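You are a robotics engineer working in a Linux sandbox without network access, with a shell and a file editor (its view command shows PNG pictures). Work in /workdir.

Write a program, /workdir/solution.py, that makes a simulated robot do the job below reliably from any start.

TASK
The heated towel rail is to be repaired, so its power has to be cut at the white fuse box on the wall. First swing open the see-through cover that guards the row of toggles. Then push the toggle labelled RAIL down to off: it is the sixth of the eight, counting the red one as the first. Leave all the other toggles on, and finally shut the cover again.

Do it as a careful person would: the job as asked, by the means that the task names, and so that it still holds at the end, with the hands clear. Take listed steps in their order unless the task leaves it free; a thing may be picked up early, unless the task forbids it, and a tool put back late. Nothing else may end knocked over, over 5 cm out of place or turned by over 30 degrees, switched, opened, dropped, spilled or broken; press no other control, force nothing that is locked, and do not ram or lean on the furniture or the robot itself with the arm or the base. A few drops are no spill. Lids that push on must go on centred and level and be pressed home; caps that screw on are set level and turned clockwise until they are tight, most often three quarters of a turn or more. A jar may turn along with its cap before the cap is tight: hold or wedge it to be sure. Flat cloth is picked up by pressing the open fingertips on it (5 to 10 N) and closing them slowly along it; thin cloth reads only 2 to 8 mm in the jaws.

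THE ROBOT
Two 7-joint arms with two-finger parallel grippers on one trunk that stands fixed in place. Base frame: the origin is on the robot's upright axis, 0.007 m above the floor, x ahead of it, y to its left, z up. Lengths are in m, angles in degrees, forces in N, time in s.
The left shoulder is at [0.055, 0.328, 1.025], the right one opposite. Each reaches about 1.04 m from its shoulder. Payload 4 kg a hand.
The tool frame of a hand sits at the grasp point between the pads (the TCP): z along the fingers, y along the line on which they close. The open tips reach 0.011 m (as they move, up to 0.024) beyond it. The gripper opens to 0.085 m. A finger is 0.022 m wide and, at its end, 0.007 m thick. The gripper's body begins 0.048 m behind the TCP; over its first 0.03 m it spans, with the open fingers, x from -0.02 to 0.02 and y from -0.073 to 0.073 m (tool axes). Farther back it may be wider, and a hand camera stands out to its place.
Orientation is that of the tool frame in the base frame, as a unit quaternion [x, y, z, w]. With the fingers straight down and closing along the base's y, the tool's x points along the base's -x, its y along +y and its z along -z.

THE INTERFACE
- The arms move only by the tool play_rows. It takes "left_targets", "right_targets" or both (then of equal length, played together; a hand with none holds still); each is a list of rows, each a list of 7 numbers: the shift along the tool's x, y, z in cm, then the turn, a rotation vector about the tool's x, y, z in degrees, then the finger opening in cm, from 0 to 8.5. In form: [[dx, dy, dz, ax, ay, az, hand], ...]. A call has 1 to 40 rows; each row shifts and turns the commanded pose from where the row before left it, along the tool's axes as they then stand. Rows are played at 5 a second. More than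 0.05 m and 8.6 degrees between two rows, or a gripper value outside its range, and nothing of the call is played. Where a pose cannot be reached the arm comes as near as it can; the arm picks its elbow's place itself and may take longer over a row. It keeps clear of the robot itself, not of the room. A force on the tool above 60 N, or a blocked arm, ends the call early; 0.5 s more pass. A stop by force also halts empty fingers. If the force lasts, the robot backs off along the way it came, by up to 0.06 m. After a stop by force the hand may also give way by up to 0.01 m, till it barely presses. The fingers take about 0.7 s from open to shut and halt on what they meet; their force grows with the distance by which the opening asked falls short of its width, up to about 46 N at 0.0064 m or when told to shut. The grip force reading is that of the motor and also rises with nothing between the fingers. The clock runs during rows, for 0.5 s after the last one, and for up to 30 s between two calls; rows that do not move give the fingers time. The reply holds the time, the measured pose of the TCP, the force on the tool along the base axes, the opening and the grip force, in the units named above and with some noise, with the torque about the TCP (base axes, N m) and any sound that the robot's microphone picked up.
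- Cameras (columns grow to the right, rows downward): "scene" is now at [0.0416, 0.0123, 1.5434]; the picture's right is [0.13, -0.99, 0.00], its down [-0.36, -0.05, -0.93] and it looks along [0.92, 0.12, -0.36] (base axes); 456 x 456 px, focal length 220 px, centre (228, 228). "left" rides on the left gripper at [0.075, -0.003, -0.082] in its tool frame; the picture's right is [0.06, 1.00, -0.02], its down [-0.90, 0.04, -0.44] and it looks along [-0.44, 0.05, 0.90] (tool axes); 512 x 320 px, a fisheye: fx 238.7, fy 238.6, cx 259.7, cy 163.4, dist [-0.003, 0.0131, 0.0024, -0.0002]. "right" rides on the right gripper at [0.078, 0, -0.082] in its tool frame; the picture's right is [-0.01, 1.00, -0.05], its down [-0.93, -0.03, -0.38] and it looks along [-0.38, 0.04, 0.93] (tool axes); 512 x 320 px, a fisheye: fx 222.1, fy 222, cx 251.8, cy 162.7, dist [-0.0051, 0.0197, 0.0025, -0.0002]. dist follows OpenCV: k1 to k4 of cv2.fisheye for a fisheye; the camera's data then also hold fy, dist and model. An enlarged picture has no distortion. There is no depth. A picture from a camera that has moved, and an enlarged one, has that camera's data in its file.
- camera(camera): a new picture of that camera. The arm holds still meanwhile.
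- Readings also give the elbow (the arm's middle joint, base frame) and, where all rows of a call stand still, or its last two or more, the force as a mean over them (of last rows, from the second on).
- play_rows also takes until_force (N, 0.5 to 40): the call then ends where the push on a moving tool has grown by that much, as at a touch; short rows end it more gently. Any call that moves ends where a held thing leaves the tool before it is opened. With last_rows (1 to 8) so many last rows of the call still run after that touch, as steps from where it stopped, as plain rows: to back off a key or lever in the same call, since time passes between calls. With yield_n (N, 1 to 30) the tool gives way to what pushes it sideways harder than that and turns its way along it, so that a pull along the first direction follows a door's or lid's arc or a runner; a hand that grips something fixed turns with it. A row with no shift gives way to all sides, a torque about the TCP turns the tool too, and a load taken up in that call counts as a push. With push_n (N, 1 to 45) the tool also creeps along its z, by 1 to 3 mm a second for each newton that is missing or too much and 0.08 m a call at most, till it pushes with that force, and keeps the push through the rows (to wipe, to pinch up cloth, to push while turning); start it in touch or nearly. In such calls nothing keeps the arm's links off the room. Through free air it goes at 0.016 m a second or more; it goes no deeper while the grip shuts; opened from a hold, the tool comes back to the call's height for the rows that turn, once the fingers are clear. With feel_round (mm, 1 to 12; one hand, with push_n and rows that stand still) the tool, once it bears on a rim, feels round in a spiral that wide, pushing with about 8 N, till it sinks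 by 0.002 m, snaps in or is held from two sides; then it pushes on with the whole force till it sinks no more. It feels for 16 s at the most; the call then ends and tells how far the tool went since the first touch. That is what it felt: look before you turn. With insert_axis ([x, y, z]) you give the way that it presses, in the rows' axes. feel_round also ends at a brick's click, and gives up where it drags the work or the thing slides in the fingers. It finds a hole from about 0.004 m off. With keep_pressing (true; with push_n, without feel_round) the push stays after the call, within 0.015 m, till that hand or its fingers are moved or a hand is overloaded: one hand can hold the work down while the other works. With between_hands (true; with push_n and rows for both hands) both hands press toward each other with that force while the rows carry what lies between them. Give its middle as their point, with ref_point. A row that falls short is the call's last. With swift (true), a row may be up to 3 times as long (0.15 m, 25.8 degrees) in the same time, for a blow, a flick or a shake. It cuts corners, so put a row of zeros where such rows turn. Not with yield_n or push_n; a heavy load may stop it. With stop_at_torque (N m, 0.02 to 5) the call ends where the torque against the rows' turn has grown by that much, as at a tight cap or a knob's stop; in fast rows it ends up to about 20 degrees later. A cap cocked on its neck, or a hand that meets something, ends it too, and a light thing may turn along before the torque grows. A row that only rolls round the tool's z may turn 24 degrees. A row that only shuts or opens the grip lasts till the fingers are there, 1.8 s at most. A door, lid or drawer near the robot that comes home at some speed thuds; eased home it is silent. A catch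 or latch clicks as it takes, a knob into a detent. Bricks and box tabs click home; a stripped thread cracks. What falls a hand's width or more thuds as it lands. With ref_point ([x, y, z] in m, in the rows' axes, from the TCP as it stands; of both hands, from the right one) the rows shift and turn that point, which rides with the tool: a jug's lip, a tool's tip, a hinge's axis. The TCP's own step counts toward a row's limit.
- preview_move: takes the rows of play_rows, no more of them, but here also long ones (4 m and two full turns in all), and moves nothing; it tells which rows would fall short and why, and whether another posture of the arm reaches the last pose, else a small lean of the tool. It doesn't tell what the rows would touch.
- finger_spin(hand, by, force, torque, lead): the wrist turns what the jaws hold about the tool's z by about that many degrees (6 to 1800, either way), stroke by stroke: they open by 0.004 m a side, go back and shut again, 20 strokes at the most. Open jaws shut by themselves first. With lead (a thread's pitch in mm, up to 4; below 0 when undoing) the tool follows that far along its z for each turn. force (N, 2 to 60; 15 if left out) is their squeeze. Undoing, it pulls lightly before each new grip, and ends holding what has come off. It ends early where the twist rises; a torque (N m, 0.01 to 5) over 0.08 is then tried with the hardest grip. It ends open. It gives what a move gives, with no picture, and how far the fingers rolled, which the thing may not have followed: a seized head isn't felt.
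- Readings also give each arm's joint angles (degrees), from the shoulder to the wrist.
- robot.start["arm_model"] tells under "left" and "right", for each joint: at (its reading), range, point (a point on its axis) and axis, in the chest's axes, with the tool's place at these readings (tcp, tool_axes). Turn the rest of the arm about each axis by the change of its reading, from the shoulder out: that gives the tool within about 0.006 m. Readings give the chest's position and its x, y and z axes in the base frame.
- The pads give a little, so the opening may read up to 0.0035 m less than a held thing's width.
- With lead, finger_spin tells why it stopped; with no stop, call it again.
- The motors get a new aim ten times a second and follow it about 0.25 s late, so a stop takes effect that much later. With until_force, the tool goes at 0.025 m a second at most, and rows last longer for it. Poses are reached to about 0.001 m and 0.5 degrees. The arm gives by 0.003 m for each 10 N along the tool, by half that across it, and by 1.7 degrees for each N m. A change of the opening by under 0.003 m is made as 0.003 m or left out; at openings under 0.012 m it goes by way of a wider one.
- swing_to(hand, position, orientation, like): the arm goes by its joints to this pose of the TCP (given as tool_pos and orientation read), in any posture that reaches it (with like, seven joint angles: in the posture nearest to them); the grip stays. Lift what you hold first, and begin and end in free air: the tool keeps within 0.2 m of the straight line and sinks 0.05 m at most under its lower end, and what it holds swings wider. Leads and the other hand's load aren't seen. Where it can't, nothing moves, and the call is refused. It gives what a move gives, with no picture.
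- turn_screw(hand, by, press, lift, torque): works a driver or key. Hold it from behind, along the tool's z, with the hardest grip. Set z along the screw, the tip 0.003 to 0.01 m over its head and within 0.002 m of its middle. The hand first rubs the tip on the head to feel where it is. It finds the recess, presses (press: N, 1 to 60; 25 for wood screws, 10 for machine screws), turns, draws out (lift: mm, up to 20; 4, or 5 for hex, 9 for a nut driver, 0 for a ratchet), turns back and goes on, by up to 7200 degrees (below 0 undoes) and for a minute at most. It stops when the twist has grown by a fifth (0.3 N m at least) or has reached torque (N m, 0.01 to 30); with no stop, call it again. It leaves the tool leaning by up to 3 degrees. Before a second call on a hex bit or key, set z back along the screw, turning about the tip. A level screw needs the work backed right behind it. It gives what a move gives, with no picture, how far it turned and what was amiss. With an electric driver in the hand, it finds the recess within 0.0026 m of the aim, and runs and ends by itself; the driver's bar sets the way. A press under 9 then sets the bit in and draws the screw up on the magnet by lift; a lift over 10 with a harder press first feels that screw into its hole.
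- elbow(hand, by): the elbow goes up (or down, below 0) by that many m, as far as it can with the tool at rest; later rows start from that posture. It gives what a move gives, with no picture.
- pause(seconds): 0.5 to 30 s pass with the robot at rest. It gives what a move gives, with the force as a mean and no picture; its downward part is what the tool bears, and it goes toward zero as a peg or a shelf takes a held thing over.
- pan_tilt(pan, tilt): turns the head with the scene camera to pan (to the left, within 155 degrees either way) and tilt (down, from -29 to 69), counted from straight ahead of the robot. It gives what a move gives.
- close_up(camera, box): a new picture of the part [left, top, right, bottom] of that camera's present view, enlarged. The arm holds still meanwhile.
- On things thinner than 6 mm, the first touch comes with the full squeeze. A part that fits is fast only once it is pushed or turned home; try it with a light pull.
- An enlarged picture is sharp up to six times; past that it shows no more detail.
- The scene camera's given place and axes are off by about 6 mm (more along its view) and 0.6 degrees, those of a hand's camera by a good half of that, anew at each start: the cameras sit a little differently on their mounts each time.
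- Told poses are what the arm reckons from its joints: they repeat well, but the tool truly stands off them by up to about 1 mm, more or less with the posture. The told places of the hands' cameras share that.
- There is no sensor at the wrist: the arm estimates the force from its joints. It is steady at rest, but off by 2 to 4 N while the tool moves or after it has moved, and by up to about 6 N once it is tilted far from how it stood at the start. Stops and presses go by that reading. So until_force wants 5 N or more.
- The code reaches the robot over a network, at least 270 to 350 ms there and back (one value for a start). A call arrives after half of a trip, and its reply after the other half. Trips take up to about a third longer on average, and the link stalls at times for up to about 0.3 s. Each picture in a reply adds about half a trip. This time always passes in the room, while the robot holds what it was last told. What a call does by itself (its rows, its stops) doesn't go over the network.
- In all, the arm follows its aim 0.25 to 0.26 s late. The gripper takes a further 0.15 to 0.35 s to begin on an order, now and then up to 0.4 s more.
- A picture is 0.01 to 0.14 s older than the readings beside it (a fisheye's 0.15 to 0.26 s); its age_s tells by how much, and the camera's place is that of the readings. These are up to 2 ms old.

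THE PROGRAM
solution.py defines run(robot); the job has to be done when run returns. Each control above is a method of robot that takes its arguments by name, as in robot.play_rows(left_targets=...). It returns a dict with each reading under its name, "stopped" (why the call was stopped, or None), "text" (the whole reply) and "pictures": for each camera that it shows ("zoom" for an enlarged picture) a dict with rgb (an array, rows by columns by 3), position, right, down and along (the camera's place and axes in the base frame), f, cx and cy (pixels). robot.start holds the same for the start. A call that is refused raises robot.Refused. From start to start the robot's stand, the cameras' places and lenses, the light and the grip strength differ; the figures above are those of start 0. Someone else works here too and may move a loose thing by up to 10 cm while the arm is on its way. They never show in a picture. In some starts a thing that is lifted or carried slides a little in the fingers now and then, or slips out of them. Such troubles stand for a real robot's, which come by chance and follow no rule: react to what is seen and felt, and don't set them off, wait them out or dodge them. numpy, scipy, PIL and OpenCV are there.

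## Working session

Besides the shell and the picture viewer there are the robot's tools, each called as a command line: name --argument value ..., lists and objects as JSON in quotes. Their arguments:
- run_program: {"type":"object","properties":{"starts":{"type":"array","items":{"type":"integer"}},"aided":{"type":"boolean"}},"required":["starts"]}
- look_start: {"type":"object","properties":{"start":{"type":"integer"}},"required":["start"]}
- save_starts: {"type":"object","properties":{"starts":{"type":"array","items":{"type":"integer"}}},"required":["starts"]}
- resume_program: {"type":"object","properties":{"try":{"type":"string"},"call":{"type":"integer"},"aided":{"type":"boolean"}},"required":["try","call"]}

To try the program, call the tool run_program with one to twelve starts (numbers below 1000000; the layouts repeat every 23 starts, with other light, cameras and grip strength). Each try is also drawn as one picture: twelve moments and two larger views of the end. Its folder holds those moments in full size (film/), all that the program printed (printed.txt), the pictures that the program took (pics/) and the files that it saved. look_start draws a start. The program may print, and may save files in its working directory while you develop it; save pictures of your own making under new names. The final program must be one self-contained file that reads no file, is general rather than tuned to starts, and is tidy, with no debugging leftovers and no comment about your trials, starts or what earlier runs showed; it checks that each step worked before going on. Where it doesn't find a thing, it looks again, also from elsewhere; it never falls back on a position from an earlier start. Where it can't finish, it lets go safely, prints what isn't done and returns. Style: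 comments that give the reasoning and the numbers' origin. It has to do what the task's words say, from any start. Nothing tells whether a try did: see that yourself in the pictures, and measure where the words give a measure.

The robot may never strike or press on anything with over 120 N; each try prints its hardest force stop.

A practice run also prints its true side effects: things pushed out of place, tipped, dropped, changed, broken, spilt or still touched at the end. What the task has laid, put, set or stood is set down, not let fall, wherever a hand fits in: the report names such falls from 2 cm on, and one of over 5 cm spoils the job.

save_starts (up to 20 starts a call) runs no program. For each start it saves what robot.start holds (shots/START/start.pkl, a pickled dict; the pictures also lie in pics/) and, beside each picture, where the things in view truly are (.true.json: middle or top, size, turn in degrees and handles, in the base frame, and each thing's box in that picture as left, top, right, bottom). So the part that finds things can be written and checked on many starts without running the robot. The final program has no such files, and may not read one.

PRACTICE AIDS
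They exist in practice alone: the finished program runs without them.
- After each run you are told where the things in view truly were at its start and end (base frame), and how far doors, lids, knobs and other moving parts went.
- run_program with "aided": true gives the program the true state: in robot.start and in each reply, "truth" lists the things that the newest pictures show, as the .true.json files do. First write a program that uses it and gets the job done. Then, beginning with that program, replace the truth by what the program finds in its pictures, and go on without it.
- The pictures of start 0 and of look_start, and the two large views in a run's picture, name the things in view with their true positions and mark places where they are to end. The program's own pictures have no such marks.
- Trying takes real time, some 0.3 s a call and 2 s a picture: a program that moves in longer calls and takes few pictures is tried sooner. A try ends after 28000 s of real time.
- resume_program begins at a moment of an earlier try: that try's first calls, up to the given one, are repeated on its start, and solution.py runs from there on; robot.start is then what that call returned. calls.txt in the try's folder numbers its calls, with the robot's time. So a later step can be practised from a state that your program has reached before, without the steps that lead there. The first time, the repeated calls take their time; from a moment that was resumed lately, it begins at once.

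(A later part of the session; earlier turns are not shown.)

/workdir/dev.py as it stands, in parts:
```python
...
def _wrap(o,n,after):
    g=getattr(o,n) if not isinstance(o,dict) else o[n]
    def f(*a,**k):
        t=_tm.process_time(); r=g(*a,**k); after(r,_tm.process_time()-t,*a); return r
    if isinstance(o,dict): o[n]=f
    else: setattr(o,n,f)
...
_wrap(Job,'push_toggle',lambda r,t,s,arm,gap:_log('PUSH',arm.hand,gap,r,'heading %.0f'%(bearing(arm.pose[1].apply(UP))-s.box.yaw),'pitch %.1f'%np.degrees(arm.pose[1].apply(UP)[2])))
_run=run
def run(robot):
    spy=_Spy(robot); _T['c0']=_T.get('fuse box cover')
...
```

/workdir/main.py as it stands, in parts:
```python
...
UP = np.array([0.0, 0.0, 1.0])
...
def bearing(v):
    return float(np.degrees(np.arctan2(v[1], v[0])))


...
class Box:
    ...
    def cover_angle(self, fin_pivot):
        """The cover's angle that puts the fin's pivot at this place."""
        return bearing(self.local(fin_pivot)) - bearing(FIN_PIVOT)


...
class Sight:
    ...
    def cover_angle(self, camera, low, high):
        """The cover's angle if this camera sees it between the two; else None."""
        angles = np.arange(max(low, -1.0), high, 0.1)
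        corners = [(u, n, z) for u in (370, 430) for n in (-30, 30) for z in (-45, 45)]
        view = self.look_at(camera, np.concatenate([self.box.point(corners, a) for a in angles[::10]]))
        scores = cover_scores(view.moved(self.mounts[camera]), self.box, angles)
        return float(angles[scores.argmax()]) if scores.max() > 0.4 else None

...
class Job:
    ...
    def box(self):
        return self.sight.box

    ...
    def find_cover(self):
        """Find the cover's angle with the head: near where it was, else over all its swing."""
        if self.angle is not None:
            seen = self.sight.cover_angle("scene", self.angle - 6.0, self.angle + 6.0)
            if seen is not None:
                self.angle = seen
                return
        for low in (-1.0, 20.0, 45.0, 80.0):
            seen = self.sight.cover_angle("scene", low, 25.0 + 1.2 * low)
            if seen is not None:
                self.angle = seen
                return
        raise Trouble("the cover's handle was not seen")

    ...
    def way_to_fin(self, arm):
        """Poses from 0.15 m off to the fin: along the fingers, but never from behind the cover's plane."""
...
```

```bash
cd /workdir; python3 - <<'E'
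s=open('main.py').read()
s=s.replace("""        if seen is not None:
            self.angle = seen
            way = self.way_to_fin(arm)""","""        if seen is not None and bearing(way[1][1].apply(UP)) - self.box.yaw + self.angle > 60.0:
            self.angle = seen
            way = self.way_to_fin(arm)""")
open('main.py','w').write(s)
d=open('dev.py').read()
d=d.replace("_run=run\n","""_wrap(Arm,'withdraw',lambda r,t,s:_T['job'].sight.cover_angle('scene',_T['job'].angle-6,_T['job'].angle+6))
_run=run\n""")
open('dev.py','w').write(d)
E
cat main.py dev.py > solution.py
```

```text
(no output)
```

run_program --starts '[0,11]' --aided true

```text
start 0: the program ran to its end; ended at 122 s after 52 calls; force stops 1, the hardest at 68 N; side effects: none; picture: runs/008_start0/film.png
truly, at the start (base frame, m): fuse box cover middle [0.865, 0.08, 1.375], turned to 14.5 degrees (shut 0.0, open 110.0); key safe door middle [0.636, -0.271, 1.278], turned to 0.0 degrees (shut 0.0, open 110.0); key safe right wheel middle [0.59, -0.319, 1.402], turned to 0.0 degrees (shut 0.0, open 324.0); key safe middle wheel middle [0.633, -0.267, 1.402], turned to 0.0 degrees (shut 0.0, open 324.0); key safe left wheel middle [0.676, -0.215, 1.402], turned to 0.0 degrees (shut 0.0, open 324.0)
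truly, at the end (base frame, m): fuse box cover middle [0.902, 0.042, 1.375], turned to -0.0 degrees (shut 0.0, open 110.0); towel rail breaker middle [0.87, -0.016, 1.365], slid to 0.0135 (shut 0.0, open 0.013); key safe door middle [0.636, -0.271, 1.278], turned to 0.0 degrees (shut 0.0, open 110.0); key safe right wheel middle [0.59, -0.319, 1.402], turned to 0.0 degrees (shut 0.0, open 324.0); key safe middle wheel middle [0.633, -0.267, 1.402], turned to 0.0 degrees (shut 0.0, open 324.0); key safe left wheel middle [0.676, -0.215, 1.402], turned to 0.0 degrees (shut 0.0, open 324.0)
truly, parts that move: fuse box cover turns from 0 (shut) to 110 (open) degrees: 14.5 at the start, -0 to 95.1 on the way, -0 at the end; key safe door turns from 0 (shut) to 110 (open) degrees: 0 at the start, 0 to 0 on the way, 0 at the end; key safe right wheel turns from 0 (shut) to 324 (open) degrees: 0 at the start, 0 to 0 on the way, 0 at the end; key safe middle wheel turns from 0 (shut) to 324 (open) degrees: 0 at the start, 0 to 0 on the way, 0 at the end; key safe left wheel turns from 0 (shut) to 324 (open) degrees: 0 at the start, 0 to 0 on the way, 0 at the end; towel rail breaker slides from 0 (shut) to 13 (open) mm: 13.5 at the start, 13.5 to 13.5 on the way, 13.5 at the end; laundry breaker slides from 0 (shut) to 13 (open) mm: 13.5 at the start, 13.5 to 13.5 on the way, 13.5 at the end; bench sockets breaker slides from 0 (shut) to 13 (open) mm: 13.5 at the start, 13.5 to 13.5 on the way, 13.5 at the end
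Stopped: the RAIL toggle did not go down. Not done: switch RAIL off, shut the cover.

start 11: the program ran to its end; ended at 223 s after 119 calls; force stops 0; side effects: none; picture: runs/008_start11/film.png
truly, at the start (base frame, m): fuse box cover middle [0.936, -0.205, 1.522], turned to 0.0 degrees (shut 0.0, open 110.0); shoe dryer timer middle [0.59, -0.383, 0.829], turned to 0.0 degrees (shut 0.0, open 180.0); wind-up torch switch middle [0.676, -0.451, 0.87], slid to 0.0 (shut 0.0, open 0.015)
truly, at the end (base frame, m): fuse box cover middle [0.936, -0.205, 1.522], turned to -0.0 degrees (shut 0.0, open 110.0); towel rail breaker middle [0.903, -0.269, 1.51], slid to 0.0148 (shut 0.0, open 0.015); shoe dryer timer middle [0.59, -0.383, 0.829], turned to 0.0 degrees (shut 0.0, open 180.0); wind-up torch switch middle [0.676, -0.451, 0.87], slid to 0.0 (shut 0.0, open 0.015)
truly, parts that move: fuse box cover turns from 0 (shut) to 110 (open) degrees: 0 at the start, 0 to 46.5 on the way, -0 at the end; shoe dryer timer turns from 0 (shut) to 180 (open) degrees: 0 at the start, 0 to 0 on the way, 0 at the end; wind-up torch switch slides from 0 (shut) to 15 (open) mm: 0 at the start, 0 to 0 on the way, 0 at the end; towel rail breaker slides from 0 (shut) to 15 (open) mm: 14.8 at the start, 14.8 to 14.8 on the way, 14.8 at the end; store sockets breaker slides from 0 (shut) to 15 (open) mm: 14.8 at the start, 14.8 to 14.8 on the way, 14.8 at the end; boiler breaker slides from 0 (shut) to 15 (open) mm: 14.8 at the start, 14.8 to 14.8 on the way, 14.8 at the end; laundry breaker slides from 0 (shut) to 15 (open) mm: 14.8 at the start, 14.8 to 14.8 on the way, 14.8 at the end; bench sockets breaker slides from 0 (shut) to 15 (open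) mm: 14.8 at the start, 14.8 to 14.8 on the way, 14.8 at the end
Stopped: the cover opened by only 39 degrees. Not done: open the cover, switch RAIL off, shut the cover.
```

```bash
cd /workdir; cut -c1-230 runs/008_start0/log.txt | head -42; echo; cut -c1-230 runs/008_start11/log.txt | head -64
```

```text
MEASURE scene True 0.2s n 87 scale 0.900 mount [-0.0, -0.0, 0.01, -0.03, 0.04, -0.09] err fin [19.1, 35.3, 12.0] hinge [47.3, 35.1, 12.0]
COVER scene 0.2s 14.3 true 14.5 score 0.78 next 0.48
   l 6  t 5.9 [304.8, 619.0, -285.4] F [1.0, -1.0, -0.0] w 0.0853 q [-110, -4, -100, 89, -4, 89, -79] el [566, 851, 63] 14.5 0.0135
   l 1  t 7.0 [303.4, 618.1, -285.2] F [-2.0, 0.0, -0.0] w 0.0853 q [-111, -5, -100, 89, -4, 89, -79] el [567, 848, 62] 14.5 0.0135
   l 15  t 11.0 [222.5, 257.1, 41.9] F [1.0, -0.0, -1.0] w 0.0853 q [-117, -9, -111, 73, -46, 35, -51] el [577, 815, 58] 14.5 0.0135
MEASURE left True 0.2s n 96 scale 0.946 mount [-0.4, -0.06, -0.25, -0.11, -0.11, 0.05] err fin [-4.5, 4.5, 6.4] hinge [4.4, 6.5, 6.4]
   l 7  t 14.7 [340.6, 252.4, 78.2] F [1.0, -1.0, -3.0] w 0.0853 q [-84, -29, -79, 75, -14, 23, -60] el [738, 757, 5] 14.5 0.0135
MEASURE left True 0.2s n 96 scale 0.955 mount [-3.37, -2.0, 2.42, -0.13, -0.18, 0.05] err fin [-3.8, -1.3, 1.5] hinge [1.3, 0.8, 1.5]
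   l 7  t 22.2 [143.7, 249.4, -2.4] F [1.0, -0.0, -1.0] w 0.0853 q [-151, -44, -92, 80, -138, 87, 24] el [495, 562, -55] 14.5 0.0135
MEASURE left True 0.2s n 96 scale 0.957 mount [-3.23, -2.3, 1.27, -0.2, -0.18, 0.06] err fin [-2.9, -1.2, 1.4] hinge [1.3, 0.8, 1.4]
   l 12  t 27.4 [332.1, 249.9, -12.1] F [0.0, 1.0, -1.0] w 0.0853 q [-95, -47, -59, 82, -77, 47, -100] el [776, 645, -72] 14.5 0.0135
MEASURE left True 0.2s n 71 scale 0.958 mount [-4.18, -2.43, 0.85, -0.26, -0.09, 0.09] err fin [-2.6, -0.7, 1.0] hinge [1.1, 0.5, 1.0]
   l 15  t 33.3 [329.2, 617.3, -256.2] F [1.0, -1.0, 0.0] w 0.0853 q [-109, -20, -77, 89, -20, 94, -59] el [636, 734, 41] 14.5 0.0135
COVER scene 0.1s 14.3 true 14.5 score 0.78 next 0.48
SPANS 2.4s {'left': [0.0, 95.0], 'right': [0.0, 60.0]}
   l 18  t 41.3 [410.0, 187.0, -2.2] F [1.0, 0.0, -2.0] w 0.0684 q [-99, -59, -55, 93, -121, 56, -34] el [798, 587, -147] 14.5 0.0135
COVER left 0.1s 11.5 true 14.5 score 0.62 next 0.56
   l 13 10 t 46.0 [390.1, 127.5, 0.9] F [1.0, -0.0, -3.0] w 0.0684 q [-106, -60, -60, 83, -124, 52, -37] el [762, 552, -153] 14.5 0.0135
   l 1  t 48.1 [390.1, 126.8, 0.3] F [0.0, 1.0, -1.0] w 0.0385 q [-106, -60, -60, 83, -124, 52, -37] el [762, 552, -153] 14.0 0.0135
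TAKE left True
   l 33  t 57.6 [-52.0, 423.0, -1.3] F [5.0, 13.0, -1.0] w 0.0385 q [-60, 39, -50, 59, -58, 48, -3] el [273, 921, -21] 94.8 0.0135
SWING left 95.0 True felt 94.8 true 94.8
   l 1  t 59.6 [-54.5, 422.1, -1.7] F [1.0, 0.0, -2.0] w 0.0684 q [-60, 38, -50, 60, -58, 47, -3] el [276, 920, -20] 95.1 0.0135
   l 40  t 63.9 [79.3, 355.0, -1.4] F [3.0, 7.0, 1.0] w 0.0684 q [-66, 25, -66, 86, -82, 22, 17] el [366, 926, 32] 73.2 0.0135 stopped in row 15 (left hand): the force on the tool passed its limit at 68 N (the readings are from af
   l 27  t 71.2 [330.6, 617.4, -255.6] F [2.0, 0.0, -1.0] w 0.0853 q [73, -4, 70, 92, -175, -89, 86] el [515, 887, 71] 41.5 0.0135
COVER scene 0.1s 100.4 true 41.5 score 0.00 next 0.00
   l 22  t 80.8 [288.4, 43.1, -12.1] F [2.0, -1.0, -1.0] w 0.0256 q [163, -49, 95, 67, -60, -27, 23] el [275, 669, -78] -0.0 0.0135 heard: click
   l 7 10 t 82.7 [287.1, 28.8, -13.2] F [2.0, 1.0, -1.0] w 0.0256 q [166, -50, 96, 64, -61, -27, 26] el [280, 656, -83] -0.0 0.0135 stopped in row 5 (left hand): the force on the tool changed by as much as was asked; the commanded
PUSH left 0.002 False heading 12 pitch -0.1
   l 2  t 84.7 [291.1, 42.1, -9.0] F [1.0, 0.0, -2.0] w 0.0256 q [164, -49, 95, 66, -61, -28, 24] el [278, 668, -77] -0.0 0.0135
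   l 22  t 90.0 [328.8, 618.3, -259.6] F [-1.0, 2.0, 0.0] w 0.0853 q [113, -38, 62, 93, -145, -103, 42] el [279, 932, -20] -0.0 0.0135
COVER scene 0.1s 98.6 true -0.0 score 0.00 next 0.00
   l 22  t 96.7 [292.8, 39.8, -11.5] F [1.0, -1.0, -2.0] w 0.0256 q [164, -50, 93, 66, -60, -29, 25] el [274, 664, -82] -0.0 0.0135
   l 7 10 t 98.5 [290.5, 28.8, -11.3] F [-0.0, 3.0, -3.0] w 0.0256 q [166, -51, 94, 64, -62, -28, 27] el [278, 654, -86] -0.0 0.0135 stopped in row 5 (left hand): the force on the tool changed by as much as was asked; the commande
PUSH left 0.0005 False heading 12 pitch -0.1
   l 2  t 99.8 [290.4, 41.1, -11.0] F [1.0, 1.0, -2.0] w 0.0256 q [164, -50, 93, 67, -59, -29, 23] el [273, 665, -83] -0.0 0.0135
   l 22  t 105.2 [326.7, 618.5, -257.3] F [-0.0, -0.0, -0.0] w 0.0853 q [114, -39, 62, 92, -144, -104, 42] el [274, 931, -22] -0.0 0.0135
COVER scene 0.1s 100.3 true -0.0 score 0.00 next 0.00
   l 22  t 112.6 [289.1, 39.5, -12.3] F [1.0, -1.0, -3.0] w 0.0263 q [164, -49, 95, 66, -61, -27, 23] el [277, 667, -78] -0.0 0.0135
   l 7 10 t 114.4 [288.1, 28.6, -12.2] F [2.0, 4.0, -3.0] w 0.0263 q [166, -50, 96, 64, -62, -26, 26] el [281, 657, -82] -0.0 0.0135 stopped in row 4 (left hand): the force on the tool changed by as much as was asked; the commande
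PUSH left -0.001 False heading 12 pitch -0.1
   l 1  t 115.5 [290.3, 39.7, -10.6] F [1.0, 0.0, -3.0] w 0.0263 q [164, -49, 95, 66, -59, -28, 23] el [279, 665, -77] -0.0 0.0135

MEASURE scene True 0.2s n 96 scale 0.900 mount [-0.0, -0.0, -0.01, -0.27, -0.04, -0.39] err fin [19.6, 117.6, 9.8] hinge [81.9, 121.3, 9.8]
COVER scene 0.2s -0.4 true 0.0 score 0.77 next 0.53
   r 1  t 4.3 [660.0, 278.0, -447.8] F [-0.0, 0.0, -1.0] w 0.0853 q [113, -38, 59, 94, 33, 104, 129] el [996, 278, -193] 0.0 0.0148
   r 7  t 6.5 [659.5, 278.1, -448.0] F [1.0, 0.0, 1.0] w 0.0853 q [87, -14, 68, 94, 14, 91, 70] el [955, 459, -110] 0.0 0.0148
   r 1  t 7.5 [660.3, 277.2, -448.3] F [-0.0, 0.0, -0.0] w 0.0853 q [87, -15, 68, 94, 14, 91, 70] el [959, 456, -111] 0.0 0.0148
   r 18  t 12.0 [294.3, 224.7, -2.2] F [-3.0, -5.0, -5.0] w 0.0853 q [70, 1, 28, 73, 71, 40, 24] el [856, 531, -96] 0.0 0.0148
MEASURE right True 0.2s n 96 scale 1.051 mount [0.41, -1.04, -1.09, -0.02, -0.01, -0.1] err fin [-3.4, 6.0, -1.9] hinge [1.2, 6.4, -1.9]
   r 8  t 15.8 [424.6, 189.3, 36.5] F [-6.0, -6.0, -4.0] w 0.0853 q [97, -25, 66, 81, 37, 7, 33] el [938, 443, -108] 0.0 0.0148
MEASURE right True 0.2s n 93 scale 1.060 mount [0.62, 0.6, 1.34, -0.17, 0.13, -0.12] err fin [-0.5, -0.4, -0.6] hinge [0.6, -0.3, -0.6]
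   r 9  t 19.7 [223.2, 187.8, -88.9] F [-5.0, -8.0, -6.0] w 0.0853 q [60, 83, 126, 72, -45, 2, 11] el [428, 620, -430] 0.0 0.0148
MEASURE right True 0.2s n 72 scale 1.056 mount [-0.44, 1.22, 1.96, -0.1, 0.12, -0.17] err fin [-0.8, 0.5, -1.6] hinge [1.9, 1.2, -1.6]
   r 12  t 24.2 [370.4, 190.1, -55.5] F [-4.0, -5.0, -4.0] w 0.0853 q [74, 26, 112, 82, 83, -54, 15] el [650, 633, -113] 0.0 0.0148
MEASURE right True 0.2s n 72 scale 1.056 mount [-0.39, 0.44, 2.06, -0.07, 0.14, -0.18] err fin [-1.5, 0.7, -1.0] hinge [1.4, 1.6, -1.0]
   r 16  t 29.3 [644.1, 359.0, -369.9] F [1.0, 1.0, 2.0] w 0.0853 q [69, 38, 125, 94, 148, -107, -37] el [580, 636, -159] 0.0 0.0148
COVER scene 0.1s -0.3 true 0.0 score 0.79 next 0.50
SPANS 2.4s {'left': [23.0, 95.0], 'right': [0.0, 69.0]}
   r 21  t 36.2 [424.4, 77.5, -0.0] F [-4.0, -4.0, -4.0] w 0.0684 q [53, 47, 127, 62, 95, -49, -70] el [524, 565, -206] 0.0 0.0148
COVER right 0.0s -0.2 true 0.0 score 0.72 next 0.68
   r 13 10 t 40.7 [406.5, 23.9, -0.2] F [-3.0, -5.0, -4.0] w 0.0684 q [42, 48, 121, 52, 94, -47, -76] el [527, 511, -209] 0.0 0.0148
   r 1  t 43.0 [406.6, 24.3, 0.3] F [-5.0, -6.0, 4.0] w 0.0421 q [42, 48, 121, 52, 94, -47, -76] el [527, 511, -209] 0.0 0.0148
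TAKE right True
   r 7  t 45.5 [405.6, 40.9, 0.3] F [-4.0, -8.0, 4.0] w 0.0421 q [45, 48, 123, 55, 95, -47, -76] el [523, 528, -211] 2.3 0.0148
   r 18  t 49.9 [279.6, 314.8, 0.0] F [5.0, -2.0, -1.0] w 0.0421 q [72, 58, 147, 47, 113, -66, -105] el [498, 677, -261] 45.6 0.0148
SWING right 46.0 True felt 45.2 true 45.6
   r 1  t 51.6 [272.6, 315.3, -1.8] F [-4.0, -4.0, -4.0] w 0.068 q [73, 58, 145, 50, 111, -63, -102] el [500, 684, -261] 46.5 0.0148
   r 30  t 58.5 [426.2, 76.8, 0.5] F [-4.0, -4.0, -4.0] w 0.068 q [53, 47, 127, 63, 94, -48, -69] el [524, 568, -205] -0.0 0.0148 heard: click
   r 21  t 63.4 [644.2, 357.7, -370.4] F [-0.0, -1.0, 1.0] w 0.085 q [71, 35, 123, 94, 149, -105, -40] el [595, 641, -149] -0.0 0.0148
COVER scene 0.1s 43.0 true -0.0 score 0.46 next 0.42
   l 19  t 69.7 [144.5, 732.1, -371.1] F [-2.0, -0.0, -0.0] w 0.0853 q [37, -1, 38, 92, 0, 88, -89] el [326, 968, -71] -0.0 0.0148
   l 1  t 70.7 [146.0, 732.4, -371.2] F [-1.0, -0.0, 0.0] w 0.0853 q [37, -1, 37, 92, 0, 88, -89] el [326, 969, -71] -0.0 0.0148
   l 18  t 75.1 [225.1, 428.0, 17.7] F [-0.0, 2.0, 1.0] w 0.0853 q [37, -2, 0, 74, 52, 28, -139] el [327, 983, -71] -0.0 0.0148
MEASURE left True 0.2s n 96 scale 1.056 mount [1.16, -0.11, 1.3, -0.08, 0.11, 0.17] err fin [-1.4, 0.7, -1.0] hinge [1.2, 1.6, -1.0]
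   l 10  t 78.5 [356.4, 429.3, -32.1] F [-0.0, 1.0, 2.0] w 0.0853 q [53, 9, -20, 84, 106, 71, -162] el [343, 902, -75] -0.0 0.0148 left hand out of reach, approached as far as the arm can: row 6 (row 6: the arm would meet the othe
   l 5  t 79.5 [357.2, 429.7, -32.9] F [0.0, 1.0, 3.0] w 0.0853 q [54, 9, -20, 84, 106, 72, -162] el [344, 901, -75] -0.0 0.0148 left hand out of reach, approached as far as the arm can: row 1 (row 1: the arm would meet the other 
MEASURE left True 0.2s n 72 scale 1.056 mount [0.87, -0.64, 1.37, -0.13, 0.13, 0.16] err fin [-1.3, 0.7, -1.0] hinge [1.2, 1.7, -1.0]
   l 9  t 84.8 [119.6, 428.0, 20.3] F [-2.0, 2.0, 0.0] w 0.0853 q [107, -20, 80, 81, 117, -10, -158] el [205, 999, -93] -0.0 0.0148
MEASURE left True 0.3s n 96 scale 1.057 mount [0.92, -0.42, 1.19, -0.15, 0.1, 0.17] err fin [-1.1, 0.8, -1.0] hinge [1.4, 1.7, -1.0]
   l 11  t 92.8 [353.2, 429.6, -52.2] F [-0.0, 1.0, 2.0] w 0.0853 q [125, 34, 108, 74, 12, 38, -170] el [563, 937, -145] -0.0 0.0148 left hand out of reach, approached as far as the arm can: row 11 (row 11: the arm would meet the 
   l 1  t 93.8 [358.6, 429.4, -53.9] F [-0.0, 2.0, 1.0] w 0.0853 q [125, 34, 106, 73, 14, 40, -173] el [561, 936, -144] -0.0 0.0148 left hand out of reach, approached as far as the arm can: row 1 (row 1: the arm would meet the rob
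MEASURE left True 0.3s n 72 scale 1.056 mount [0.35, 0.25, 1.74, -0.18, 0.19, 0.19] err fin [-0.8, 1.0, -1.3] hinge [2.1, 1.5, -1.3]
   l 18  t 99.5 [146.9, 733.1, -371.4] F [-1.0, -1.0, 1.0] w 0.0853 q [135, 2, 142, 92, -1, 88, -83] el [351, 948, -71] -0.0 0.0148
COVER scene 0.1s 51.1 true -0.0 score 0.45 next 0.43
   l 22  t 105.8 [293.1, 362.6, -0.3] F [0.0, 1.0, 1.0] w 0.0684 q [109, 25, 103, 71, -33, 23, -83] el [495, 893, -111] -0.0 0.0148
COVER left 0.1s 45.1 true -0.0 score 0.28 next 0.24
   l 13 10 t 110.2 [274.9, 309.9, -0.5] F [1.0, 1.0, -0.0] w 0.0684 q [91, 27, 88, 62, -37, 23, -82] el [474, 840, -116] -0.0 0.0148
   l 1 10 t 111.2 [275.8, 310.9, 0.9] F [2.0, 1.0, 0.0] w 0.0684 q [91, 27, 89, 62, -37, 24, -84] el [478, 839, -118] -0.0 0.0148
   l 1  t 113.0 [275.8, 310.7, 0.7] F [2.0, 1.0, 0.0] w 0.0 q [91, 27, 89, 62, -37, 24, -84] el [478, 839, -118] -0.0 0.0148
TAKE left False
   l 1  t 115.0 [275.7, 310.8, 0.6] F [2.0, 1.0, 0.0] w 0.068 q [91, 27, 89, 62, -37, 24, -84] el [478, 839, -118] -0.0 0.0148
   l 6  t 117.2 [294.6, 363.7, -0.1] F [-1.0, 1.0, 2.0] w 0.068 q [110, 25, 104, 71, -32, 22, -84] el [496, 895, -112] -0.0 0.0148
   l 22  t 123.2 [144.3, 732.5, -370.0] F [-1.0, -1.0, 1.0] w 0.0853 q [137, 1, 144, 92, 0, 89, -83] el [348, 948, -71] -0.0 0.0148
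COVER scene 0.1s 43.0 true -0.0 score 0.44 next 0.42
COVER scene 0.1s 43.0 true -0.0 score 0.44 next 0.43
   l 23  t 130.8 [305.7, 353.4, 1.0] F [-0.0, 1.0, 0.0] w 0.068 q [107, 26, 101, 69, -31, 23, -87] el [499, 886, -115] -0.0 0.0148
COVER left 0.1s 43.6 true -0.0 score 0.26 next 0.23
   l 14 10 t 135.6 [286.8, 299.2, -0.6] F [-1.0, 2.0, 2.0] w 0.068 q [89, 29, 87, 60, -35, 24, -87] el [481, 829, -123] -0.0 0.0148
   l 1  t 137.6 [286.9, 299.4, -0.8] F [-1.0, 2.0, 1.0] w 0.0 q [89, 29, 87, 60, -35, 24, -87] el [481, 829, -123] -0.0 0.0148
TAKE left False
   l 1  t 139.4 [286.9, 299.4, -0.8] F [-1.0, 2.0, 1.0] w 0.0677 q [89, 29, 87, 60, -35, 24, -87] el [481, 829, -123] -0.0 0.0148
   l 6  t 141.4 [305.1, 353.6, 0.5] F [1.0, -0.0, 2.0] w 0.0677 q [107, 26, 101, 69, -30, 23, -87] el [497, 886, -114] -0.0 0.0148
   l 22  t 146.6 [145.7, 731.1, -373.0] F [-1.0, -0.0, 0.0] w 0.0853 q [135, 2, 142, 93, -1, 88, -83] el [351, 948, -71] -0.0 0.0148
COVER scene 0.1s 39.0 true -0.0 score 0.48 next 0.42
COVER scene 0.1s 39.1 true -0.0 score 0.48 next 0.44
   l 23  t 154.2 [327.3, 331.3, -1.6] F [-0.0, 2.0, 2.0] w 0.0684 q [102, 30, 98, 64, -32, 26, -90] el [510, 861, -127] -0.0 0.0148
```

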